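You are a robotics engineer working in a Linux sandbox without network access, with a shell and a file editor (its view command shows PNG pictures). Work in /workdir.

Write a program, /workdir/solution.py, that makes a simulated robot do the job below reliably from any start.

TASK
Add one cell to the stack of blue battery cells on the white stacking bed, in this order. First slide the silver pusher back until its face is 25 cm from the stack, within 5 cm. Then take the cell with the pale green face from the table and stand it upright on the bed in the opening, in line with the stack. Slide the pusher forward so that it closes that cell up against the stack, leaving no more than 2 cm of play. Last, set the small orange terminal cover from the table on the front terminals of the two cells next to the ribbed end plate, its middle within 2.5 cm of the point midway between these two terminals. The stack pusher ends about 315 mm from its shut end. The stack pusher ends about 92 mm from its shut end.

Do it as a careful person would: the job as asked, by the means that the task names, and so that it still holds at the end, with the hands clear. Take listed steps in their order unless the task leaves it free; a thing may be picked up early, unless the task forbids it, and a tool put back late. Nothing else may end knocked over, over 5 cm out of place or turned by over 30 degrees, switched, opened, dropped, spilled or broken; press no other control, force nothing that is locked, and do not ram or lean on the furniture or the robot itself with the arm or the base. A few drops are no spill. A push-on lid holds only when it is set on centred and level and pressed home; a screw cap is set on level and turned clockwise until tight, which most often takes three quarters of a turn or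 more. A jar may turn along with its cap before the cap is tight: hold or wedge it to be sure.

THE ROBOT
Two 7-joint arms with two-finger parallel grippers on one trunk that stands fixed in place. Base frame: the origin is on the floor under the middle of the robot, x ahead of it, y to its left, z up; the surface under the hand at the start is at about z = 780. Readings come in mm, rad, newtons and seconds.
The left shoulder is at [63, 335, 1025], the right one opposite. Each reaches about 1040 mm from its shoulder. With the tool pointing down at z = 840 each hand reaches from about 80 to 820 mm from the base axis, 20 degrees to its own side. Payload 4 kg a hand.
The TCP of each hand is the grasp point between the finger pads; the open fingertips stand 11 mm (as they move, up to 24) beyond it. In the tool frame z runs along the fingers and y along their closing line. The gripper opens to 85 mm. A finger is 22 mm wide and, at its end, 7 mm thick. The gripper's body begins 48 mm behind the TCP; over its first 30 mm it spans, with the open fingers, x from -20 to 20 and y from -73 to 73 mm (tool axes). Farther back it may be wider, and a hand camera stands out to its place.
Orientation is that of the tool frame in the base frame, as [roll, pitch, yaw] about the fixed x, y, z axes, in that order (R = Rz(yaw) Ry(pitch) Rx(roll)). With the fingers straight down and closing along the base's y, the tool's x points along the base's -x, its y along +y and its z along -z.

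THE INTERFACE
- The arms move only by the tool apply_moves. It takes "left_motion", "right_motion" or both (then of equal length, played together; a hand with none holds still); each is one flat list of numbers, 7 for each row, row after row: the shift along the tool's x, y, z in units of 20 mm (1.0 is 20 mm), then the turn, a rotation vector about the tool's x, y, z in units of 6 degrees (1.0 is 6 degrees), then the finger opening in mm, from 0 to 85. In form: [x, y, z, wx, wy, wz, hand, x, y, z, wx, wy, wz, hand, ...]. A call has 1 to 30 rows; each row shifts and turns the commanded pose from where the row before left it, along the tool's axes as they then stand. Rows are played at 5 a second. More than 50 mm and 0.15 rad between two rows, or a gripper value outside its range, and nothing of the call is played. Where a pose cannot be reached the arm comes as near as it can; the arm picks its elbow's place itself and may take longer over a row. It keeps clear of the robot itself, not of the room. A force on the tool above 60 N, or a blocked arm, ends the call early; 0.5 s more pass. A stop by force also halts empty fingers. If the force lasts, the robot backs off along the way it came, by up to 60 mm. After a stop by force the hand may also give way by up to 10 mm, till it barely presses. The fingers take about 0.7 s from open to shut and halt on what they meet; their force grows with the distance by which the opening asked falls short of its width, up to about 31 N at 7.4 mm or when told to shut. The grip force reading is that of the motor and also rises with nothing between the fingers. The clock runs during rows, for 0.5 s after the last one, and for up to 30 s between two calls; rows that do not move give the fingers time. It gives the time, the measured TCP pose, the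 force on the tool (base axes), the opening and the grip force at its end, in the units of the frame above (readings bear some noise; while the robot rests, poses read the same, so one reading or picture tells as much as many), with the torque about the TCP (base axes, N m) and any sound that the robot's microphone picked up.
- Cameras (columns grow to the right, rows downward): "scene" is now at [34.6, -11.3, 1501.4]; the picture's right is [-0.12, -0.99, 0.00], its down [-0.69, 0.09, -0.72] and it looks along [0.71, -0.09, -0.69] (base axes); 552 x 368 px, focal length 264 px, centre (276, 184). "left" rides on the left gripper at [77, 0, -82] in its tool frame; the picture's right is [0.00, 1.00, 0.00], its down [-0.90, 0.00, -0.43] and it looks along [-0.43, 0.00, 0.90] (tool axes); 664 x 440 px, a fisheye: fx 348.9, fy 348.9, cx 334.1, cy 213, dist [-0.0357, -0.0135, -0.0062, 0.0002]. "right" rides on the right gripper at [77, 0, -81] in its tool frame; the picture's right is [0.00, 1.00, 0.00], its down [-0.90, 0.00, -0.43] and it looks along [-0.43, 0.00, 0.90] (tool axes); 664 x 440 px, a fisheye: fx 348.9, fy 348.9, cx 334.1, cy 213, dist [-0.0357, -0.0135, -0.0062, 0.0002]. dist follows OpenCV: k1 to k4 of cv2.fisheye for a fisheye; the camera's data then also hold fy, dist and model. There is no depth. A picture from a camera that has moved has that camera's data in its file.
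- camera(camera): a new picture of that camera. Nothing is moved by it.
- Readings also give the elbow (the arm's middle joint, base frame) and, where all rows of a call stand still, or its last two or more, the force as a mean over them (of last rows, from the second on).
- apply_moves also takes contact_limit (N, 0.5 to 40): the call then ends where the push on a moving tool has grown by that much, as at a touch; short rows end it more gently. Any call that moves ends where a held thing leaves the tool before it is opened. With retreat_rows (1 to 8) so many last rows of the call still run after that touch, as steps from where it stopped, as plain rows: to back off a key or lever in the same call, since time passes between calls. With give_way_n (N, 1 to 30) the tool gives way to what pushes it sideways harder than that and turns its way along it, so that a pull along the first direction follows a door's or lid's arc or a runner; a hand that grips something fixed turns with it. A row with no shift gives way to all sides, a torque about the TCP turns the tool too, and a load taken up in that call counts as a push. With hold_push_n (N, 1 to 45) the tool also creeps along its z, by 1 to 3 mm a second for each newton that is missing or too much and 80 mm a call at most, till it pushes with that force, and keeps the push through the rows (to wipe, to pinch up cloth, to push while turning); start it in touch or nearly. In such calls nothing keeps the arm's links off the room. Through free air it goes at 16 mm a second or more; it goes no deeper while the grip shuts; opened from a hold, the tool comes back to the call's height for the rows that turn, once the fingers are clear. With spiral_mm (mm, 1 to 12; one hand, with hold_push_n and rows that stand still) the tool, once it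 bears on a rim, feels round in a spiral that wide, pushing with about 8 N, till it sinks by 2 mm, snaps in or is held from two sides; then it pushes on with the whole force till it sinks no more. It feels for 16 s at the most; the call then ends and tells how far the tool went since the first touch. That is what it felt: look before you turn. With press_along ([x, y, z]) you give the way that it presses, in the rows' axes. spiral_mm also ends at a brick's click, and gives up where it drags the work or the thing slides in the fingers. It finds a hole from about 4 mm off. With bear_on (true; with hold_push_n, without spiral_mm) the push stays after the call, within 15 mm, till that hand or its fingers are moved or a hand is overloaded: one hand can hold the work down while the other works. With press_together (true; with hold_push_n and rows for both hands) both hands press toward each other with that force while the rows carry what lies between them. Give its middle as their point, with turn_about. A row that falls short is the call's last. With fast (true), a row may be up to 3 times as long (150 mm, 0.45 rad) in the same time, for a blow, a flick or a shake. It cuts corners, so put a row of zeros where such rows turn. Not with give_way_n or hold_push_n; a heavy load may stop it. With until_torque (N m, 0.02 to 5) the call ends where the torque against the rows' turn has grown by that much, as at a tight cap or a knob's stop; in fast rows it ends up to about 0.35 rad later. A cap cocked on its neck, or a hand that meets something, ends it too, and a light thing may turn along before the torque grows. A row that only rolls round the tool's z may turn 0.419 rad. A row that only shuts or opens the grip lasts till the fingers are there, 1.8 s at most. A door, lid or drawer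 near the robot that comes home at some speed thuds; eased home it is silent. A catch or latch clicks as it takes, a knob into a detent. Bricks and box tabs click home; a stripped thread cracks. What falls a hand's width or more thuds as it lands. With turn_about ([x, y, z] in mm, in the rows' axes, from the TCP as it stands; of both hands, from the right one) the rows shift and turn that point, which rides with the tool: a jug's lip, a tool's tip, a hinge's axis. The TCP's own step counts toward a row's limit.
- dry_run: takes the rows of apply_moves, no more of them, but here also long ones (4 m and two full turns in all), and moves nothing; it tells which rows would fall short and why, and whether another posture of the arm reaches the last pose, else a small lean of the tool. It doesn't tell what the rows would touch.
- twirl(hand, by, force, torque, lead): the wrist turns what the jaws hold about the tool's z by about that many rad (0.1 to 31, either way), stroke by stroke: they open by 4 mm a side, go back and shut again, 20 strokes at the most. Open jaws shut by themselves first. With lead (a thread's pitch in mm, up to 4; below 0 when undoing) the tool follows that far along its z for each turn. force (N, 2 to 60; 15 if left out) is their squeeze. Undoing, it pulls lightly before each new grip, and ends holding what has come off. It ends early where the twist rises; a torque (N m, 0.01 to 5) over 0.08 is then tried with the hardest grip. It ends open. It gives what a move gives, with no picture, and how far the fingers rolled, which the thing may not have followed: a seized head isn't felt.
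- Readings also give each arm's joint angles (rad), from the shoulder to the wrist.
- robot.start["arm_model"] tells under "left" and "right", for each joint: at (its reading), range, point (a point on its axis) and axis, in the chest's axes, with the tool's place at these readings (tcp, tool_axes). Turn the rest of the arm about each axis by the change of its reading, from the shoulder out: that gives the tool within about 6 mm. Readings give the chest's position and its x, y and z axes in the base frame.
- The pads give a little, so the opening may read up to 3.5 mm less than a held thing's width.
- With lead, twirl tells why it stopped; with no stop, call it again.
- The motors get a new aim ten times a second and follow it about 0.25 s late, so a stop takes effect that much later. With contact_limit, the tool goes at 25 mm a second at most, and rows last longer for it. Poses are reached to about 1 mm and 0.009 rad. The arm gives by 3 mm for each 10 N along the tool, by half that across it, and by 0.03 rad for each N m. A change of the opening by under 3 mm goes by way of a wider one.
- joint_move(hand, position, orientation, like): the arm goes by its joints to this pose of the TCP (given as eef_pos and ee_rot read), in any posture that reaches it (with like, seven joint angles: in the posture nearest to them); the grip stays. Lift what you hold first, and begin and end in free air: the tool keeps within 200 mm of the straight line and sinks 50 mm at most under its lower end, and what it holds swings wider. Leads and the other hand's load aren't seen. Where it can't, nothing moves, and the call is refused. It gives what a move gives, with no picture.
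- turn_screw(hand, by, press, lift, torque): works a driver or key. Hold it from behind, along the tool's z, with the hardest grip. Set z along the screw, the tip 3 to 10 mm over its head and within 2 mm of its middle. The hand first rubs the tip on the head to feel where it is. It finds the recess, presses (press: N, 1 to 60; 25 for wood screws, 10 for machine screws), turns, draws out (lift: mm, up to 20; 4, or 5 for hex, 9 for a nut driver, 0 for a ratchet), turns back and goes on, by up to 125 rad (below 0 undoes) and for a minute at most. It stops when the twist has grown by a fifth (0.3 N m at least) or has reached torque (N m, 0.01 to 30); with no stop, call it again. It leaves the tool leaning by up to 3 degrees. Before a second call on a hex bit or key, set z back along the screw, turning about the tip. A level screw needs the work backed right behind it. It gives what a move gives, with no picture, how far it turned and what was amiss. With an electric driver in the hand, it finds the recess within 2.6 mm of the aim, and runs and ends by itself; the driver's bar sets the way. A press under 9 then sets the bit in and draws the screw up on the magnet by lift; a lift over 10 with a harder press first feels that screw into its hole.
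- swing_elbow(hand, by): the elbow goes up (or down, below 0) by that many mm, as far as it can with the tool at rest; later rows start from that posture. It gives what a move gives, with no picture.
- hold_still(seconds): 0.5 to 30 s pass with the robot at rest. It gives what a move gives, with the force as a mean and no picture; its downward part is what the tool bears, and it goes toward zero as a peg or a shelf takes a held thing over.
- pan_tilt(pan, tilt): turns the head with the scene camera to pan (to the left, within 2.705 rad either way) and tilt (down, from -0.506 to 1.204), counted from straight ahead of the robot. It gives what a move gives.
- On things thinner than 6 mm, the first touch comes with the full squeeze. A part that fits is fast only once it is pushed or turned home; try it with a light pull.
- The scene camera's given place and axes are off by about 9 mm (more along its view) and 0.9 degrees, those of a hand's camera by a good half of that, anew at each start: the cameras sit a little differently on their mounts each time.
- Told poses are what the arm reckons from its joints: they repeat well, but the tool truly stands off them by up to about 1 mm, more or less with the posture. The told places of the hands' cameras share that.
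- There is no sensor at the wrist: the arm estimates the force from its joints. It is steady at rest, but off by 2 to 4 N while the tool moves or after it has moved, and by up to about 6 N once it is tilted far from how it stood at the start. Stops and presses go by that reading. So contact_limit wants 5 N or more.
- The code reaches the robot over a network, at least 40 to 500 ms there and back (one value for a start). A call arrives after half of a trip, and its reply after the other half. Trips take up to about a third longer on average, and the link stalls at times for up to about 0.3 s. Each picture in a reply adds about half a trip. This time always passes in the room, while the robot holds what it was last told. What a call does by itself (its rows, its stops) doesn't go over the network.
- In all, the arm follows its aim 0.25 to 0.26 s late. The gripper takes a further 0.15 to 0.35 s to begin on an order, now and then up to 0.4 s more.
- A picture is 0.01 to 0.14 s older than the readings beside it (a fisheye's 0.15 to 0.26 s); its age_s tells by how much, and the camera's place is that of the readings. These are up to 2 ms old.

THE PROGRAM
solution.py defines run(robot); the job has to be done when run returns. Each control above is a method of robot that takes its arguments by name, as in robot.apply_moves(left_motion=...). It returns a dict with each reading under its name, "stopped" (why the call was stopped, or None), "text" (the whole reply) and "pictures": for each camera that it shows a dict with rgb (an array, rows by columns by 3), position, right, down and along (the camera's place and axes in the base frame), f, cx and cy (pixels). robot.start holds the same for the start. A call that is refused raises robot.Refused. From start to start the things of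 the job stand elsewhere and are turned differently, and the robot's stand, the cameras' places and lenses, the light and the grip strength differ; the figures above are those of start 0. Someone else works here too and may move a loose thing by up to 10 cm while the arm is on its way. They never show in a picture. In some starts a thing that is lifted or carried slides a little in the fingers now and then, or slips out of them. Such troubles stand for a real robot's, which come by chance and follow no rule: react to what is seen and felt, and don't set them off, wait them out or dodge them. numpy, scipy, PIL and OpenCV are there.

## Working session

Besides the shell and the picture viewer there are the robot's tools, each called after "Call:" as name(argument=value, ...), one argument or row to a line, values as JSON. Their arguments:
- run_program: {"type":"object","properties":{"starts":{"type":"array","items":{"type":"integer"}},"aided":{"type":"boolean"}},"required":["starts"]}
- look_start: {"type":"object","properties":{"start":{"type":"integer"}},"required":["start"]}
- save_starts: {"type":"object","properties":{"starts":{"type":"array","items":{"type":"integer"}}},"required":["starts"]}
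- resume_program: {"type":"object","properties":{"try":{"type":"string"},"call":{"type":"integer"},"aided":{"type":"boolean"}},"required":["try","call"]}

Start 0 reads:
clock: 0.0
left_eef_pos: [351.7, 132.8, 1208.5]
left_ee_rot: [-3.142, 0.0, 3.14]
left_ft_force: [0.0, 0.0, 0.0]
left_wrist_torque: [0.0, 0.0, 0.0]
left_grip_width: 85.2
left_grasp_force: 0.0
left_joint angles: [0.578, 0.112, -0.016, 1.216, 0.002, 1.813, 2.55]
left_elbow: [101.9, 309.0, 1442.9]
right_eef_pos: [338.2, -164.3, 1174.3]
right_ee_rot: [3.14, 0.0, -3.141]
right_ft_force: [0.0, 0.0, 0.0]
right_wrist_torque: [0.0, 0.0, 0.0]
right_grip_width: 85.2
right_grasp_force: 0.0
right_joint angles: [0.318, 0.035, -0.223, 1.415, 0.007, 1.691, 2.602]
right_elbow: [74.0, -330.9, 1445.0]
chest position: [0.1, 0.2, 1024.9]
chest axes: [[1.0, 0.0, 0.0], [0.0, 1.0, 0.0], [0.0, 0.0, 1.0]]
head pan, tilt: [-0.124, 0.768]
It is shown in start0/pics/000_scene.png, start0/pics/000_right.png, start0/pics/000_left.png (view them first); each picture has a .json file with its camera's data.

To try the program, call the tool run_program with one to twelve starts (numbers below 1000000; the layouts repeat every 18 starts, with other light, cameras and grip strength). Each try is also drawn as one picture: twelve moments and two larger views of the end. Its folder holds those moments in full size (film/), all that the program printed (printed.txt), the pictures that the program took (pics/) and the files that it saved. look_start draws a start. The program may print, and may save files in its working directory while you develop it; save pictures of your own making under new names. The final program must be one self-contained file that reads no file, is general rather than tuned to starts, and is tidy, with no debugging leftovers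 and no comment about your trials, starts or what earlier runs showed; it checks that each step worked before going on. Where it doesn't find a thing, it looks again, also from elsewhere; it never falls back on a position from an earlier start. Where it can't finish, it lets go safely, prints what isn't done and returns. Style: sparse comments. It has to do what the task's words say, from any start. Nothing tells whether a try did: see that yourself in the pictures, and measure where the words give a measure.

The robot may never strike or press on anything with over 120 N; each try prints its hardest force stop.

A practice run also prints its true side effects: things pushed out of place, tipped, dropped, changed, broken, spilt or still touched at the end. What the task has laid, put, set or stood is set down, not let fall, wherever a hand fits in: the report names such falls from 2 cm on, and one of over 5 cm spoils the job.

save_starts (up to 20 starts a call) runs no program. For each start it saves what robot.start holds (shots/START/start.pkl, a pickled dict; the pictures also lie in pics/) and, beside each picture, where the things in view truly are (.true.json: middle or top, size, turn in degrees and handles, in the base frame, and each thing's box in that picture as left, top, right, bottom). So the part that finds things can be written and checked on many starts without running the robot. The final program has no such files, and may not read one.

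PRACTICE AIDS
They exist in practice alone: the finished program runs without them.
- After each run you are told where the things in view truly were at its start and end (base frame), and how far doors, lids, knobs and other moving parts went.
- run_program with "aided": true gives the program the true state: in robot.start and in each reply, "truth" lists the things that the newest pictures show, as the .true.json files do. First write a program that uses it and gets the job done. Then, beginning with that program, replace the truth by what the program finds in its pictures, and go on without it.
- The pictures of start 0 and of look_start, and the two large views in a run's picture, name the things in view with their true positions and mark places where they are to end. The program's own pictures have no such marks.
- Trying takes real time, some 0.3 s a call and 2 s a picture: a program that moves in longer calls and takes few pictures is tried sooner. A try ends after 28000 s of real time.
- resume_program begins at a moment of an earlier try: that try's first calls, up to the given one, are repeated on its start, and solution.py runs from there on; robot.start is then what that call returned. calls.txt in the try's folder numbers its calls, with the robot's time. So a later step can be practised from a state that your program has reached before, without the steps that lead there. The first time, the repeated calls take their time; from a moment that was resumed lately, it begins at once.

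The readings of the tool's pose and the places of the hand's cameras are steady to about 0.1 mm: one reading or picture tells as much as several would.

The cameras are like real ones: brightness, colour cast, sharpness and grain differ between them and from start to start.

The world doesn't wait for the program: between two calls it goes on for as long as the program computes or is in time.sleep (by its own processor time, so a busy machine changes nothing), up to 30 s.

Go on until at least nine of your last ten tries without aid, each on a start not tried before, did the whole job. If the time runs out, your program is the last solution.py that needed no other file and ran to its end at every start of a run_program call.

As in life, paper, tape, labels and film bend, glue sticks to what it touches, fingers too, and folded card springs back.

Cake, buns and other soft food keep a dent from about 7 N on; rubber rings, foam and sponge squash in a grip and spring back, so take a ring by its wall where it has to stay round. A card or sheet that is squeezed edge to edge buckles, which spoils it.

```bash
cd /workdir; ls -laR . | head -50; cat start0/pics/*.json; nproc; free -g; python3 -c "import numpy, scipy, cv2, PIL; print(numpy.__version__, scipy.__version__, cv2.__version__, PIL.__version__)"
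```

```text
.:
total 16
drwxr-xr-x  4 agent agent 4096 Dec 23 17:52 .
drwxr-xr-x 22 root  root  4096 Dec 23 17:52 ..
drwxr-xr-x  2 agent agent 4096 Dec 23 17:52 pics
drwxr-xr-x  3 agent agent 4096 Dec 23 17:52 start0

./pics:
total 8
drwxr-xr-x 2 agent agent 4096 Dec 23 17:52 .
drwxr-xr-x 4 agent agent 4096 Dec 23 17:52 ..

./start0:
total 12
drwxr-xr-x 3 agent agent 4096 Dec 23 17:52 .
drwxr-xr-x 4 agent agent 4096 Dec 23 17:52 ..
drwxr-xr-x 2 agent agent 4096 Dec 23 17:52 pics

./start0/pics:
total 1160
drwxr-xr-x 2 agent agent   4096 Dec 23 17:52 .
drwxr-xr-x 3 agent agent   4096 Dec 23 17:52 ..
-rw-r--r-- 1 agent agent    269 Jan  1  1970 000_left.json
-rw-r--r-- 1 agent agent 418540 Jan  1  1970 000_left.png
-rw-r--r-- 1 agent agent    271 Jan  1  1970 000_right.json
-rw-r--r-- 1 agent agent 416683 Jan  1  1970 000_right.png
-rw-r--r-- 1 agent agent    196 Jan  1  1970 000_scene.json
-rw-r--r-- 1 agent agent 325683 Jan  1  1970 000_scene.png
{"position": [275.5, 133.1, 1289.9], "right": [0.0009, 1.0, -0.0001], "down": [0.9028, -0.0008, 0.43], "along": [0.43, -0.0004, -0.9028], "f": 348.9, "cx": 334.1, "cy": 213.0, "fy": 348.9, "dist": [-0.0357, -0.0135, -0.0062, 0.0002], "model": "fisheye", "age_s": 0.219}{"position": [261.0, -163.8, 1255.3], "right": [-0.0006, 1.0, 0.0012], "down": [0.9027, 0.0001, 0.4303], "along": [0.4303, 0.0013, -0.9027], "f": 348.9, "cx": 334.1, "cy": 213.0, "fy": 348.9, "dist": [-0.0357, -0.0135, -0.0062, 0.0002], "model": "fisheye", "age_s": 0.19}{"position": [34.6, -11.3, 1501.4], "right": [-0.1232, -0.9924, 0.0], "down": [-0.6889, 0.0855, -0.7198], "along": [0.7143, -0.0887, -0.6942], "f": 263.8, "cx": 276.0, "cy": 184.0, "age_s": 0.049}2
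               total        used        free      shared  buff/cache   available
Mem:               3           0           3           0           0           3
Swap:              0           0           0
2.3.5 1.16.1 4.12.0 12.3.0
```

View /workdir/start0/pics/000_scene.png

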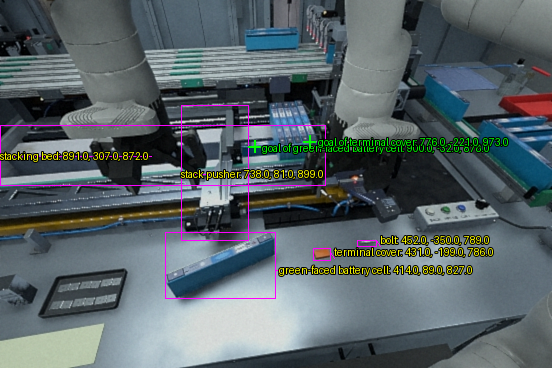

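View /workdir/start0/pics/000_right.png

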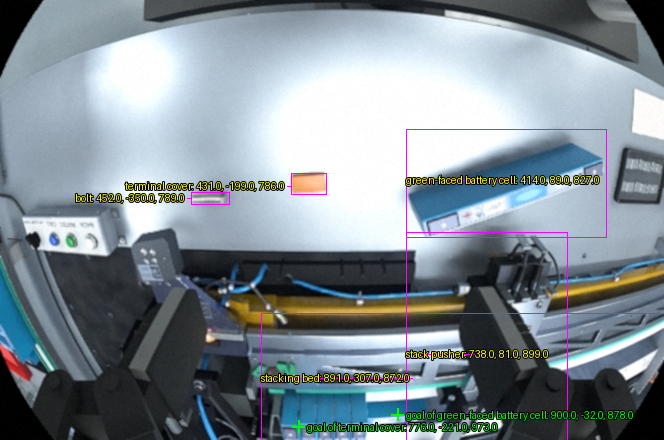

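View /workdir/start0/pics/000_left.png

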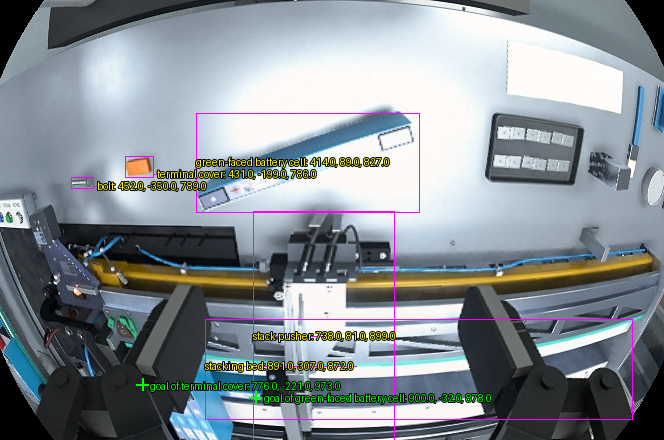

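Call:
save_starts(
  starts=[0,1,2,3,4,5,6,7,8,9,10,11,12,13,14,15,16,17],
)

```text
shots/0: start.pkl, pics/000_scene.true.json, pics/000_right.true.json, pics/000_left.true.json
shots/1: start.pkl, pics/000_scene.true.json, pics/000_right.true.json, pics/000_left.true.json
shots/2: start.pkl, pics/000_scene.true.json, pics/000_right.true.json, pics/000_left.true.json
shots/3: start.pkl, pics/000_scene.true.json, pics/000_right.true.json, pics/000_left.true.json
shots/4: start.pkl, pics/000_scene.true.json, pics/000_right.true.json, pics/000_left.true.json
shots/5: start.pkl, pics/000_scene.true.json, pics/000_right.true.json, pics/000_left.true.json
shots/6: start.pkl, pics/000_scene.true.json, pics/000_right.true.json, pics/000_left.true.json
shots/7: start.pkl, pics/000_scene.true.json, pics/000_right.true.json, pics/000_left.true.json
shots/8: start.pkl, pics/000_scene.true.json, pics/000_right.true.json, pics/000_left.true.json
shots/9: start.pkl, pics/000_scene.true.json, pics/000_right.true.json, pics/000_left.true.json
shots/10: start.pkl, pics/000_scene.true.json, pics/000_right.true.json, pics/000_left.true.json
shots/11: start.pkl, pics/000_scene.true.json, pics/000_right.true.json, pics/000_left.true.json
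shots/12: start.pkl, pics/000_scene.true.json, pics/000_right.true.json, pics/000_left.true.json
shots/13: start.pkl, pics/000_scene.true.json, pics/000_right.true.json, pics/000_left.true.json
shots/14: start.pkl, pics/000_scene.true.json, pics/000_right.true.json, pics/000_left.true.json
shots/15: start.pkl, pics/000_scene.true.json, pics/000_right.true.json, pics/000_left.true.json
shots/16: start.pkl, pics/000_scene.true.json, pics/000_right.true.json, pics/000_left.true.json
shots/17: start.pkl, pics/000_scene.true.json, pics/000_right.true.json, pics/000_left.true.json
```

```bash
cd /workdir; ls -R shots/0; cat shots/0/pics/*.true.json; python3 -c "
import pickle
d=pickle.load(open('shots/0/start.pkl','rb'))
for k,v in d.items():
    if k=='pictures':
        for c,p in v.items(): print(c,{a:(b if a!='rgb' else b.shape) for a,b in p.items()})
    else: print(k,repr(v))
"
```

```text
shots/0:
pics
start.pkl

shots/0/pics:
000_left.json
000_left.png
000_left.true.json
000_right.json
000_right.png
000_right.true.json
000_scene.json
000_scene.png
000_scene.true.json
{"time_s": 0.0, "things": [{"name": "stack pusher", "centre": [738.0, 81.0, 899.0], "handles": [[680.0, 89.0, 952.0]], "moves": "slides", "axis": [0.0, -1.0, 0.0], "now": -80.0, "shut_open": [90.0, -500.0], "box": [253, 211, 394, 462]}, {"name": "green-faced battery cell", "centre": [414.0, 89.0, 827.0], "size": [300.0, 26.0, 95.0], "yaw": 109.0, "tilt": 0, "foot_top_z": [780.0, 875.0], "box": [196, 113, 419, 212]}, {"name": "stacking bed", "centre": [891.0, 307.0, 872.0], "size": [1206.0, 283.0, 4.0], "yaw": -90.0, "tilt": 0, "foot_top_z": [870.0, 874.0], "box": [205, 319, 632, 419]}, {"name": "terminal cover", "centre": [431.0, -199.0, 786.0], "size": [47.0, 26.0, 12.0], "yaw": 94.0, "tilt": 0, "foot_top_z":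 [780.0, 792.0], "box": [125, 156, 153, 177]}, {"name": "first two front terminals", "top": [776.0, -221.0, 973.0], "size": [56.0, 40.0], "yaw": -90.0}, {"name": "bolt", "centre": [452.0, -350.0, 789.0], "size": [58.0, 20.0, 17.0], "yaw": -90.0, "tilt": 0, "foot_top_z": [780.0, 797.0], "box": [71, 177, 93, 188]}]}{"time_s": 0.0, "things": [{"name": "stack pusher", "centre": [738.0, 81.0, 899.0], "handles": [[680.0, 89.0, 952.0]], "moves": "slides", "axis": [0.0, -1.0, 0.0], "now": -80.0, "shut_open": [90.0, -500.0], "box": [406, 232, 567, 480]}, {"name": "green-faced battery cell", "centre": [414.0, 89.0, 827.0], "size": [300.0, 26.0, 95.0], "yaw": 109.0, "tilt": 0, "foot_top_z": [780.0, 875.0], "box": [406, 129, 606, 237]}, {"name": "stacking bed", "centre": [891.0, 307.0, 872.0], "size": [1206.0, 283.0, 4.0], "yaw": -90.0, "tilt": 0, "foot_top_z": [870.0, 874.0], "box": [261, 313, 678, 445]}, {"name": "terminal cover", "centre": [431.0, -199.0, 786.0], "size": [47.0, 26.0, 12.0], "yaw": 94.0, "tilt": 0, "foot_top_z": [780.0, 792.0], "box": [291, 173, 326, 194]}, {"name": "first two front terminals", "top": [776.0, -221.0, 973.0], "size": [56.0, 40.0], "yaw": -90.0}, {"name": "bolt", "centre": [452.0, -350.0, 789.0], "size": [58.0, 20.0, 17.0], "yaw": -90.0, "tilt": 0, "foot_top_z": [780.0, 797.0], "box": [191, 192, 229, 204]}]}{"time_s": 0.0, "things": [{"name": "stack pusher", "centre": [738.0, 81.0, 899.0], "handles": [[680.0, 89.0, 952.0]], "moves": "slides", "axis": [0.0, -1.0, 0.0], "now": -80.0, "shut_open": [90.0, -500.0], "box": [181, 105, 248, 240]}, {"name": "green-faced battery cell", "centre": [414.0, 89.0, 827.0], "size": [300.0, 26.0, 95.0], "yaw": 109.0, "tilt": 0, "foot_top_z": [780.0, 875.0], "box": [165, 232, 275, 298]}, {"name": "stacking bed", "centre":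 [891.0, 307.0, 872.0], "size": [1206.0, 283.0, 4.0], "yaw": -90.0, "tilt": 0, "foot_top_z": [870.0, 874.0], "box": [0, 125, 325, 185]}, {"name": "terminal cover", "centre": [431.0, -199.0, 786.0], "size": [47.0, 26.0, 12.0], "yaw": 94.0, "tilt": 0, "foot_top_z": [780.0, 792.0], "box": [313, 248, 330, 260]}, {"name": "first two front terminals", "top": [776.0, -221.0, 973.0], "size": [56.0, 40.0], "yaw": -90.0}, {"name": "bolt", "centre": [452.0, -350.0, 789.0], "size": [58.0, 20.0, 17.0], "yaw": -90.0, "tilt": 0, "foot_top_z": [780.0, 797.0], "box": [357, 240, 376, 246]}]}stopped None
text 'clock: 0.0\nleft_eef_pos: [351.7, 132.8, 1208.5]\nleft_ee_rot: [-3.142, 0.0, 3.14]\nleft_ft_force: [0.0, 0.0, 0.0]\nleft_wrist_torque: [0.0, 0.0, 0.0]\nleft_grip_width: 85.2\nleft_grasp_force: 0.0\nleft_joint angles: [0.578, 0.112, -0.016, 1.216, 0.002, 1.813, 2.55]\nleft_elbow: [101.9, 309.0, 1442.9]\nright_eef_pos: [338.2, -164.3, 1174.3]\nright_ee_rot: [3.14, 0.0, -3.141]\nright_ft_force: [0.0, 0.0, 0.0]\nright_wrist_torque: [0.0, 0.0, 0.0]\nright_grip_width: 85.2\nright_grasp_force: 0.0\nright_joint angles: [0.318, 0.035, -0.223, 1.415, 0.007, 1.691, 2.602]\nright_elbow: [74.0, -330.9, 1445.0]\nchest position: [0.1, 0.2, 1024.9]\nchest axes: [[1.0, 0.0, 0.0], [0.0, 1.0, 0.0], [0.0, 0.0, 1.0]]\nhead pan, tilt: [-0.124, 0.768]'
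clock 0.0
left_eef_pos [351.7, 132.8, 1208.5]
left_ee_rot [-3.142, 0.0, 3.14]
left_ft_force [0.0, 0.0, 0.0]
left_wrist_torque [0.0, 0.0, 0.0]
left_grip_width 85.2
left_grasp_force 0.0
left_joint angles [0.578, 0.112, -0.016, 1.216, 0.002, 1.813, 2.55]
left_elbow [101.9, 309.0, 1442.9]
right_eef_pos [338.2, -164.3, 1174.3]
right_ee_rot [3.14, 0.0, -3.141]
right_ft_force [0.0, 0.0, 0.0]
right_wrist_torque [0.0, 0.0, 0.0]
right_grip_width 85.2
right_grasp_force 0.0
right_joint angles [0.318, 0.035, -0.223, 1.415, 0.007, 1.691, 2.602]
right_elbow [74.0, -330.9, 1445.0]
chest position [0.1, 0.2, 1024.9]
chest axes [[1.0, 0.0, 0.0], [0.0, 1.0, 0.0], [0.0, 0.0, 1.0]]
head pan, tilt [-0.124, 0.768]
scene {'position': array([  34.6,  -11.3, 1501.4]), 'right': array([-0.1232, -0.9924,  0.    ]), 'down': array([-0.6889,  0.0855, -0.7198]), 'along': array([ 0.7143, -0.0887, -0.6942]), 'f': 263.8, 'cx': 276.0, 'cy': 184.0, 'age_s': 0.049, 'rgb': (368, 552, 3)}
right {'position': array([ 261. , -163.8, 1255.3]), 'right': array([-6.0e-04,  1.0e+00,  1.2e-03]), 'down': array([9.027e-01, 1.000e-04, 4.303e-01]), 'along': array([ 0.4303,  0.0013, -0.9027]), 'f': 348.9, 'cx': 334.1, 'cy': 213.0, 'fy': 348.9, 'dist': array([-0.0357, -0.0135, -0.0062,  0.0002]), 'model': 'fisheye', 'age_s': 0.19, 'rgb': (440, 664, 3)}
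left {'position': array([ 275.5,  133.1, 1289.9]), 'right': array([ 9.e-04,  1.e+00, -1.e-04]), 'down': array([ 9.028e-01, -8.000e-04,  4.300e-01]), 'along': array([ 4.300e-01, -4.000e-04, -9.028e-01]), 'f': 348.9, 'cx': 334.1, 'cy': 213.0, 'fy': 348.9, 'dist': array([-0.0357, -0.0135, -0.0062,  0.0002]), 'model': 'fisheye', 'age_s': 0.219, 'rgb': (440, 664, 3)}
arm_model {'left': {'at': [0.57735, 0.1124, -0.01571, 1.21702, 0.00175, 1.81252, 2.54993], 'range': [[-3.05433, 3.05433], [-2.19911, 2.19911], [-3.05433, 3.05433], [0.03491, 2.53073], [-3.05433, 3.05433], [-2.04204, 2.04204], [-3.05433, 3.05433]], 'point': [[60.0, 330.0, -128.4], [62.9, 334.5, 0.0], [86.2, 327.0, 209.1], [102.4, 308.8, 418.1], [266.7, 190.5, 467.9], [351.9, 132.9, 493.3], [351.8, 132.8, 325.8]], 'axis': [[0.0, 0.0, -1.0], [0.5458, 0.8379, 0.0], [0.0939, -0.0612, 0.9937], [0.5589, 0.8292, -0.0018], [0.8054, -0.5423, 0.239], [0.5585, 0.8295, 0.0], [-0.0003, 0.0002, -1.0]], 'slides': [False, False, False, False, False, False, False], 'tcp': [351.7, 132.8, 183.8], 'tool_axes': [[-1.0, 0.0009, 0.0003], [0.0009, 1.0, 0.0002], [-0.0003, 0.0002, -1.0]]}, 'right': {'at': [0.3173, 0.03403, -0.22427, 1.41564, 0.00646, 1.69192, 2.60176], 'range': [[-3.05433, 3.05433], [-2.19911, 2.19911], [-3.05433, 3.05433], [0.03491, 2.53073], [-3.05433, 3.05433], [-2.04204, 2.04204], [-3.05433, 3.05433]], 'point': [[60.0, -330.0, -128.4], [61.7, -335.1, 0.0], [70.5, -338.9, 210.3], [74.0, -331.2, 420.6], [248.1, -219.3, 446.0], [338.2, -165.1, 458.9], [338.1, -164.7, 291.4]], 'axis': [[0.0, 0.0, 1.0], [-0.312, 0.9501, 0.0], [-0.0324, -0.0106, -0.9994], [-0.5153, 0.857, 0.0076], [-0.8511, -0.5107, -0.1217], [-0.5147, 0.8574, 0.0012], [0.0, -0.0015, 1.0]], 'slides': [False, False, False, False, False, False, False], 'tcp':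 [338.1, -164.5, 149.4], 'tool_axes': [[-1.0, -0.0009, 0.0], [-0.0009, 1.0, 0.0015], [0.0, 0.0015, -1.0]]}}
```

```bash
cd /workdir; cat > tab.py <<'E'
import json,pickle,glob
for s in range(18):
    th={}
    for c in ['scene','left','right']:
        for t in json.load(open(f'shots/{s}/pics/000_{c}.true.json'))['things']:
            th[t['name']]=t
    d=pickle.load(open(f'shots/{s}/start.pkl','rb'))
    print(s, d['left_eef_pos'],d['right_eef_pos'],d['head pan, tilt'],d['chest position'], d['pictures']['scene']['f'], d['pictures']['left']['f'])
    for n,t in th.items():
        print('    ',n,{k:v for k,v in t.items() if k not in('name','box','moves','foot_top_z')})
E
python3 tab.py
```

```text
0 [351.7, 132.8, 1208.5] [338.2, -164.3, 1174.3] [-0.124, 0.768] [0.1, 0.2, 1024.9] 263.8 348.9
     stack pusher {'centre': [738.0, 81.0, 899.0], 'handles': [[680.0, 89.0, 952.0]], 'axis': [0.0, -1.0, 0.0], 'now': -80.0, 'shut_open': [90.0, -500.0]}
     green-faced battery cell {'centre': [414.0, 89.0, 827.0], 'size': [300.0, 26.0, 95.0], 'yaw': 109.0, 'tilt': 0}
     stacking bed {'centre': [891.0, 307.0, 872.0], 'size': [1206.0, 283.0, 4.0], 'yaw': -90.0, 'tilt': 0}
     terminal cover {'centre': [431.0, -199.0, 786.0], 'size': [47.0, 26.0, 12.0], 'yaw': 94.0, 'tilt': 0}
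     first two front terminals {'top': [776.0, -221.0, 973.0], 'size': [56.0, 40.0], 'yaw': -90.0}
     bolt {'centre': [452.0, -350.0, 789.0], 'size': [58.0, 20.0, 17.0], 'yaw': -90.0, 'tilt': 0}
1 [392.1, 240.7, 1117.2] [437.9, -139.9, 1137.4] [0.11, 1.007] [0.1, -0.1, 1024.8] 210.4 348.9
     stack pusher {'centre': [738.0, 131.0, 899.0], 'handles': [[680.0, 138.0, 952.0]], 'axis': [0.0, -1.0, 0.0], 'now': -80.0, 'shut_open': [90.0, -500.0]}
     green-faced battery cell {'centre': [353.0, 149.0, 827.0], 'size': [300.0, 26.0, 95.0], 'yaw': -37.0, 'tilt': 0}
     stacking bed {'centre': [891.0, 357.0, 872.0], 'size': [1206.0, 283.0, 4.0], 'yaw': -90.0, 'tilt': 0}
     terminal cover {'centre': [355.0, -131.0, 786.0], 'size': [47.0, 26.0, 12.0], 'yaw': 2.0, 'tilt': 0}
     first two front terminals {'top': [776.0, -171.0, 973.0], 'size': [56.0, 40.0], 'yaw': -90.0}
     bolt {'centre': [383.0, -300.0, 789.0], 'size': [58.0, 20.0, 17.0], 'yaw': -90.0, 'tilt': 0}
     busbar {'centre': [423.0, 519.0, 787.0], 'size': [52.0, 20.0, 5.0], 'yaw': -94.0, 'tilt': 0}
     busbar tray {'centre': [400.0, 520.0, 790.0], 'size': [190.0, 110.0, 20.0], 'yaw': -90.0, 'tilt': 0}
2 [328.9, 181.7, 1191.2] [445.1, -115.8, 1116.4] [0.206, 0.901] [0.0, 0.1, 1024.8] 254.9 348.9
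     stack pusher {'centre': [738.0, 131.0, 899.0], 'handles': [[680.0, 138.0, 952.0]], 'axis': [0.0, -1.0, 0.0], 'now': -80.0, 'shut_open': [90.0, -500.0]}
     green-faced battery cell {'centre': [338.0, 142.0, 827.0], 'size': [300.0, 26.0, 95.0], 'yaw': 111.0, 'tilt': 0}
     stacking bed {'centre': [891.0, 357.0, 872.0], 'size': [1206.0, 283.0, 4.0], 'yaw': -90.0, 'tilt': 0}
     terminal cover {'centre': [374.0, -167.0, 786.0], 'size': [47.0, 26.0, 12.0], 'yaw': 146.0, 'tilt': 0}
     first two front terminals {'top': [776.0, -171.0, 973.0], 'size': [56.0, 40.0], 'yaw': -90.0}
     bolt {'centre': [400.0, -300.0, 789.0], 'size': [58.0, 20.0, 17.0], 'yaw': -90.0, 'tilt': 0}
3 [353.1, 129.6, 1180.4] [437.6, -140.5, 1117.3] [0.22, 0.88] [-0.0, -0.1, 1024.6] 218.7 348.9
     stack pusher {'centre': [738.0, 81.0, 899.0], 'handles': [[680.0, 89.0, 952.0]], 'axis': [0.0, -1.0, 0.0], 'now': -80.0, 'shut_open': [90.0, -500.0]}
     green-faced battery cell {'centre': [429.0, 116.0, 827.0], 'size': [300.0, 26.0, 95.0], 'yaw': -44.0, 'tilt': 0}
     stacking bed {'centre': [891.0, 307.0, 872.0], 'size': [1206.0, 283.0, 4.0], 'yaw': -90.0, 'tilt': 0}
     terminal cover {'centre': [412.0, -185.0, 786.0], 'size': [47.0, 26.0, 12.0], 'yaw': 137.0, 'tilt': 0}
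     first two front terminals {'top': [776.0, -221.0, 973.0], 'size': [56.0, 40.0], 'yaw': -90.0}
     bolt {'centre': [408.0, -350.0, 789.0], 'size': [58.0, 20.0, 17.0], 'yaw': -90.0, 'tilt': 0}
4 [346.7, 146.1, 1199.1] [338.8, -165.0, 1195.9] [0.105, 0.986] [-0.1, 0.1, 1024.7] 246.1 348.9
     stack pusher {'centre': [738.0, 31.0, 899.0], 'handles': [[680.0, 38.0, 952.0]], 'axis': [0.0, -1.0, 0.0], 'now': -80.0, 'shut_open': [90.0, -500.0]}
     green-faced battery cell {'centre': [329.0, 30.0, 827.0], 'size': [300.0, 26.0, 95.0], 'yaw': 111.0, 'tilt': 0}
     stacking bed {'centre': [891.0, 257.0, 872.0], 'size': [1206.0, 283.0, 4.0], 'yaw': -90.0, 'tilt': 0}
     terminal cover {'centre': [324.0, -237.0, 786.0], 'size': [47.0, 26.0, 12.0], 'yaw': 91.0, 'tilt': 0}
     first two front terminals {'top': [776.0, -271.0, 973.0], 'size': [56.0, 40.0], 'yaw': -90.0}
5 [436.3, 146.0, 1143.6] [333.9, -172.8, 1174.9] [-0.07, 1.031] [0.0, -0.1, 1024.9] 209.5 348.9
     stack pusher {'centre': [738.0, 31.0, 899.0], 'handles': [[680.0, 38.0, 952.0]], 'axis': [0.0, -1.0, 0.0], 'now': -80.0, 'shut_open': [90.0, -500.0]}
     green-faced battery cell {'centre': [348.0, 60.0, 827.0], 'size': [300.0, 26.0, 95.0], 'yaw': -40.0, 'tilt': 0}
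     stacking bed {'centre': [891.0, 257.0, 872.0], 'size': [1206.0, 283.0, 4.0], 'yaw': -90.0, 'tilt': 0}
     terminal cover {'centre': [372.0, -265.0, 786.0], 'size': [47.0, 26.0, 12.0], 'yaw': 136.0, 'tilt': 0}
     first two front terminals {'top': [776.0, -271.0, 973.0], 'size': [56.0, 40.0], 'yaw': -90.0}
     busbar {'centre': [423.0, 419.0, 787.0], 'size': [52.0, 20.0, 5.0], 'yaw': -94.0, 'tilt': 0}
     bolt {'centre': [345.0, -400.0, 789.0], 'size': [58.0, 20.0, 17.0], 'yaw': -90.0, 'tilt': 0}
6 [425.8, 173.6, 1117.0] [362.9, -101.1, 1209.2] [0.152, 0.799] [0.1, -0.0, 1024.7] 210.2 348.9
     stack pusher {'centre': [738.0, 131.0, 899.0], 'handles': [[680.0, 138.0, 952.0]], 'axis': [0.0, -1.0, 0.0], 'now': -80.0, 'shut_open': [90.0, -500.0]}
     green-faced battery cell {'centre': [374.0, 127.0, 827.0], 'size': [300.0, 26.0, 95.0], 'yaw': 115.0, 'tilt': 0}
     stacking bed {'centre': [891.0, 357.0, 872.0], 'size': [1206.0, 283.0, 4.0], 'yaw': -90.0, 'tilt': 0}
     terminal cover {'centre': [379.0, -157.0, 786.0], 'size': [47.0, 26.0, 12.0], 'yaw': -2.0, 'tilt': 0}
     first two front terminals {'top': [776.0, -171.0, 973.0], 'size': [56.0, 40.0], 'yaw': -90.0}
     busbar {'centre': [375.0, 463.0, 787.0], 'size': [52.0, 20.0, 5.0], 'yaw': -87.0, 'tilt': 0}
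7 [439.3, 135.7, 1140.4] [332.8, -175.1, 1212.4] [-0.033, 0.703] [-0.2, 0.1, 1024.7] 211.6 348.9
     stack pusher {'centre': [738.0, 81.0, 899.0], 'handles': [[680.0, 88.0, 952.0]], 'axis': [0.0, -1.0, 0.0], 'now': -80.0, 'shut_open': [90.0, -500.0]}
     green-faced battery cell {'centre': [446.0, 100.0, 827.0], 'size': [300.0, 26.0, 95.0], 'yaw': -90.0, 'tilt': 0}
     stacking bed {'centre': [891.0, 307.0, 872.0], 'size': [1206.0, 283.0, 4.0], 'yaw': -90.0, 'tilt': 0}
     terminal cover {'centre': [417.0, -181.0, 786.0], 'size': [47.0, 26.0, 12.0], 'yaw': -99.0, 'tilt': 0}
     first two front terminals {'top': [776.0, -221.0, 973.0], 'size': [56.0, 40.0], 'yaw': -90.0}
8 [437.5, 142.2, 1116.9] [414.3, -199.2, 1161.3] [-0.211, 0.969] [0.1, -0.2, 1024.9] 254.4 348.9
     stack pusher {'centre': [738.0, 81.0, 899.0], 'handles': [[680.0, 88.0, 952.0]], 'axis': [0.0, -1.0, 0.0], 'now': -80.0, 'shut_open': [90.0, -500.0]}
     green-faced battery cell {'centre': [341.0, 91.0, 827.0], 'size': [300.0, 26.0, 95.0], 'yaw': 164.0, 'tilt': 0}
     stacking bed {'centre': [891.0, 307.0, 872.0], 'size': [1206.0, 283.0, 4.0], 'yaw': -90.0, 'tilt': 0}
     terminal cover {'centre': [342.0, -201.0, 786.0], 'size': [47.0, 26.0, 12.0], 'yaw': 23.0, 'tilt': 0}
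     first two front terminals {'top': [776.0, -221.0, 973.0], 'size': [56.0, 40.0], 'yaw': -90.0}
     bolt {'centre': [372.0, -350.0, 789.0], 'size': [58.0, 20.0, 17.0], 'yaw': -90.0, 'tilt': 0}
     busbar {'centre': [375.0, 413.0, 787.0], 'size': [52.0, 20.0, 5.0], 'yaw': -87.0, 'tilt': 0}
9 [419.4, 186.7, 1141.9] [429.1, -165.4, 1148.0] [0.229, 0.834] [-0.2, 0.1, 1024.7] 259.2 348.9
     stack pusher {'centre': [738.0, 81.0, 899.0], 'handles': [[680.0, 88.0, 952.0]], 'axis': [0.0, -1.0, 0.0], 'now': -80.0, 'shut_open': [90.0, -500.0]}
     green-faced battery cell {'centre': [389.0, 108.0, 827.0], 'size': [300.0, 26.0, 95.0], 'yaw': -53.0, 'tilt': 0}
     stacking bed {'centre': [891.0, 307.0, 872.0], 'size': [1206.0, 283.0, 4.0], 'yaw': -90.0, 'tilt': 0}
     terminal cover {'centre': [400.0, -202.0, 786.0], 'size': [47.0, 26.0, 12.0], 'yaw': -140.0, 'tilt': 0}
     first two front terminals {'top': [776.0, -221.0, 973.0], 'size': [56.0, 40.0], 'yaw': -90.0}
     bolt {'centre': [354.0, -350.0, 789.0], 'size': [58.0, 20.0, 17.0], 'yaw': -90.0, 'tilt': 0}
     busbar {'centre': [375.0, 413.0, 787.0], 'size': [52.0, 20.0, 5.0], 'yaw': -87.0, 'tilt': 0}
10 [436.2, 144.9, 1139.6] [392.3, -239.6, 1142.2] [0.229, 0.89] [0.1, 0.2, 1024.8] 216.2 348.9
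     stack pusher {'centre': [738.0, 31.0, 899.0], 'handles': [[680.0, 39.0, 952.0]], 'axis': [0.0, -1.0, 0.0], 'now': -80.0, 'shut_open': [90.0, -500.0]}
     green-faced battery cell {'centre': [446.0, 31.0, 827.0], 'size': [300.0, 26.0, 95.0], 'yaw': 132.0, 'tilt': 0}
     stacking bed {'centre': [891.0, 257.0, 872.0], 'size': [1206.0, 283.0, 4.0], 'yaw': -90.0, 'tilt': 0}
     terminal cover {'centre': [427.0, -255.0, 786.0], 'size': [47.0, 26.0, 12.0], 'yaw': -97.0, 'tilt': 0}
     first two front terminals {'top': [776.0, -271.0, 973.0], 'size': [56.0, 40.0], 'yaw': -90.0}
     bolt {'centre': [463.0, -400.0, 789.0], 'size': [58.0, 20.0, 17.0], 'yaw': -90.0, 'tilt': 0}
     busbar {'centre': [423.0, 419.0, 787.0], 'size': [52.0, 20.0, 5.0], 'yaw': -94.0, 'tilt': 0}
11 [428.8, 167.4, 1137.9] [332.5, -176.3, 1197.6] [0.035, 0.976] [0.1, -0.1, 1024.7] 210.0 348.9
     stack pusher {'centre': [738.0, 81.0, 899.0], 'handles': [[680.0, 88.0, 952.0]], 'axis': [0.0, -1.0, 0.0], 'now': -80.0, 'shut_open': [90.0, -500.0]}
     green-faced battery cell {'centre': [383.0, 111.0, 827.0], 'size': [300.0, 26.0, 95.0], 'yaw': 149.0, 'tilt': 0}
     stacking bed {'centre': [891.0, 307.0, 872.0], 'size': [1206.0, 283.0, 4.0], 'yaw': -90.0, 'tilt': 0}
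     terminal cover {'centre': [368.0, -200.0, 786.0], 'size': [47.0, 26.0, 12.0], 'yaw': 0.0, 'tilt': 0}
     first two front terminals {'top': [776.0, -221.0, 973.0], 'size': [56.0, 40.0], 'yaw': -90.0}
     busbar {'centre': [375.0, 413.0, 787.0], 'size': [52.0, 20.0, 5.0], 'yaw': -87.0, 'tilt': 0}
     bolt {'centre': [348.0, -350.0, 789.0], 'size': [58.0, 20.0, 17.0], 'yaw': -90.0, 'tilt': 0}
12 [357.7, 117.4, 1193.2] [337.3, -166.0, 1203.1] [-0.365, 0.881] [-0.1, 0.0, 1024.7] 206.1 348.9
     stack pusher {'centre': [738.0, 31.0, 899.0], 'handles': [[680.0, 38.0, 952.0]], 'axis': [0.0, -1.0, 0.0], 'now': -80.0, 'shut_open': [90.0, -500.0]}
     green-faced battery cell {'centre': [394.0, 62.0, 827.0], 'size': [300.0, 26.0, 95.0], 'yaw': -28.0, 'tilt': 0}
     stacking bed {'centre': [891.0, 257.0, 872.0], 'size': [1206.0, 283.0, 4.0], 'yaw': -90.0, 'tilt': 0}
     terminal cover {'centre': [424.0, -239.0, 786.0], 'size': [47.0, 26.0, 12.0], 'yaw': -88.0, 'tilt': 0}
     first two front terminals {'top': [776.0, -271.0, 973.0], 'size': [56.0, 40.0], 'yaw': -90.0}
13 [337.4, 166.5, 1187.8] [356.4, -119.0, 1151.1] [0.201, 0.878] [0.0, -0.0, 1024.7] 271.0 348.9
     stack pusher {'centre': [738.0, 81.0, 899.0], 'handles': [[680.0, 88.0, 952.0]], 'axis': [0.0, -1.0, 0.0], 'now': -80.0, 'shut_open': [90.0, -500.0]}
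     green-faced battery cell {'centre': [349.0, 118.0, 827.0], 'size': [300.0, 26.0, 95.0], 'yaw': -104.0, 'tilt': 0}
     stacking bed {'centre': [891.0, 307.0, 872.0], 'size': [1206.0, 283.0, 4.0], 'yaw': -90.0, 'tilt': 0}
     terminal cover {'centre': [340.0, -210.0, 786.0], 'size': [47.0, 26.0, 12.0], 'yaw': -51.0, 'tilt': 0}
     bolt {'centre': [347.0, -350.0, 789.0], 'size': [58.0, 20.0, 17.0], 'yaw': -90.0, 'tilt': 0}
14 [346.8, 146.2, 1190.7] [447.5, -107.5, 1116.9] [0.267, 0.808] [-0.1, 0.0, 1024.8] 274.3 348.9
     stack pusher {'centre': [738.0, 131.0, 899.0], 'handles': [[680.0, 138.0, 952.0]], 'axis': [0.0, -1.0, 0.0], 'now': -80.0, 'shut_open': [90.0, -500.0]}
     green-faced battery cell {'centre': [402.0, 150.0, 827.0], 'size': [300.0, 26.0, 95.0], 'yaw': -90.0, 'tilt': 0}
     stacking bed {'centre': [891.0, 357.0, 872.0], 'size': [1206.0, 283.0, 4.0], 'yaw': -90.0, 'tilt': 0}
     terminal cover {'centre': [373.0, -134.0, 786.0], 'size': [47.0, 26.0, 12.0], 'yaw': 84.0, 'tilt': 0}
     first two front terminals {'top': [776.0, -171.0, 973.0], 'size': [56.0, 40.0], 'yaw': -90.0}
     bolt {'centre': [402.0, -300.0, 789.0], 'size': [58.0, 20.0, 17.0], 'yaw': -90.0, 'tilt': 0}
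15 [348.4, 142.6, 1187.2] [434.8, -150.9, 1117.6] [0.154, 0.881] [-0.0, 0.0, 1025.0] 275.3 348.9
     stack pusher {'centre': [738.0, 81.0, 899.0], 'handles': [[680.0, 88.0, 952.0]], 'axis': [0.0, -1.0, 0.0], 'now': -80.0, 'shut_open': [90.0, -500.0]}
     green-faced battery cell {'centre': [441.0, 100.0, 827.0], 'size': [300.0, 26.0, 95.0], 'yaw': -90.0, 'tilt': 0}
     stacking bed {'centre': [891.0, 307.0, 872.0], 'size': [1206.0, 283.0, 4.0], 'yaw': -90.0, 'tilt': 0}
     terminal cover {'centre': [429.0, -199.0, 786.0], 'size': [47.0, 26.0, 12.0], 'yaw': -151.0, 'tilt': 0}
     bolt {'centre': [441.0, -350.0, 789.0], 'size': [58.0, 20.0, 17.0], 'yaw': -90.0, 'tilt': 0}
16 [332.8, 175.8, 1180.1] [445.7, -113.5, 1117.1] [0.119, 0.642] [0.1, 0.0, 1024.8] 236.1 348.9
     stack pusher {'centre': [788.0, 131.0, 899.0], 'handles': [[730.0, 138.0, 952.0]], 'axis': [0.0, -1.0, 0.0], 'now': -80.0, 'shut_open': [90.0, -500.0]}
     green-faced battery cell {'centre': [514.0, 150.0, 827.0], 'size': [300.0, 26.0, 95.0], 'yaw': -90.0, 'tilt': 0}
     stacking bed {'centre': [941.0, 357.0, 872.0], 'size': [1206.0, 283.0, 4.0], 'yaw': -90.0, 'tilt': 0}
     terminal cover {'centre': [499.0, -134.0, 786.0], 'size': [47.0, 26.0, 12.0], 'yaw': -75.0, 'tilt': 0}
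     first two front terminals {'top': [826.0, -171.0, 973.0], 'size': [56.0, 40.0], 'yaw': -90.0}
     bolt {'centre': [514.0, -300.0, 789.0], 'size': [58.0, 20.0, 17.0], 'yaw': -90.0, 'tilt': 0}
17 [405.2, 216.8, 1143.4] [359.9, -108.6, 1168.9] [0.239, 0.988] [0.1, 0.1, 1024.8] 268.9 348.9
     stack pusher {'centre': [738.0, 131.0, 899.0], 'handles': [[680.0, 138.0, 952.0]], 'axis': [0.0, -1.0, 0.0], 'now': -80.0, 'shut_open': [90.0, -500.0]}
     green-faced battery cell {'centre': [387.0, 169.0, 827.0], 'size': [300.0, 26.0, 95.0], 'yaw': 46.0, 'tilt': 0}
     stacking bed {'centre': [891.0, 357.0, 872.0], 'size': [1206.0, 283.0, 4.0], 'yaw': -90.0, 'tilt': 0}
     terminal cover {'centre': [375.0, -170.0, 786.0], 'size': [47.0, 26.0, 12.0], 'yaw': 17.0, 'tilt': 0}
     first two front terminals {'top': [776.0, -171.0, 973.0], 'size': [56.0, 40.0], 'yaw': -90.0}
     bolt {'centre': [397.0, -300.0, 789.0], 'size': [58.0, 20.0, 17.0], 'yaw': -90.0, 'tilt': 0}
     busbar {'centre': [375.0, 463.0, 787.0], 'size': [52.0, 20.0, 5.0], 'yaw': -87.0, 'tilt': 0}
```

```bash
cd /workdir; python3 -c "
from PIL import Image
ims=[Image.open(f'shots/{s}/pics/000_scene.png') for s in range(18)]
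for k in range(2):
    W=Image.new('RGB',(552*3,368*3))
    for i in range(9): W.paste(ims[k*9+i],(552*(i%3),368*(i//3)))
    W.save(f'pics/m{k}.png')
im=ims[0].crop((120,70,420,310)).resize((1500,1200),Image.LANCZOS); im.save('pics/z0.png')
"
```

```text
(no output)
```

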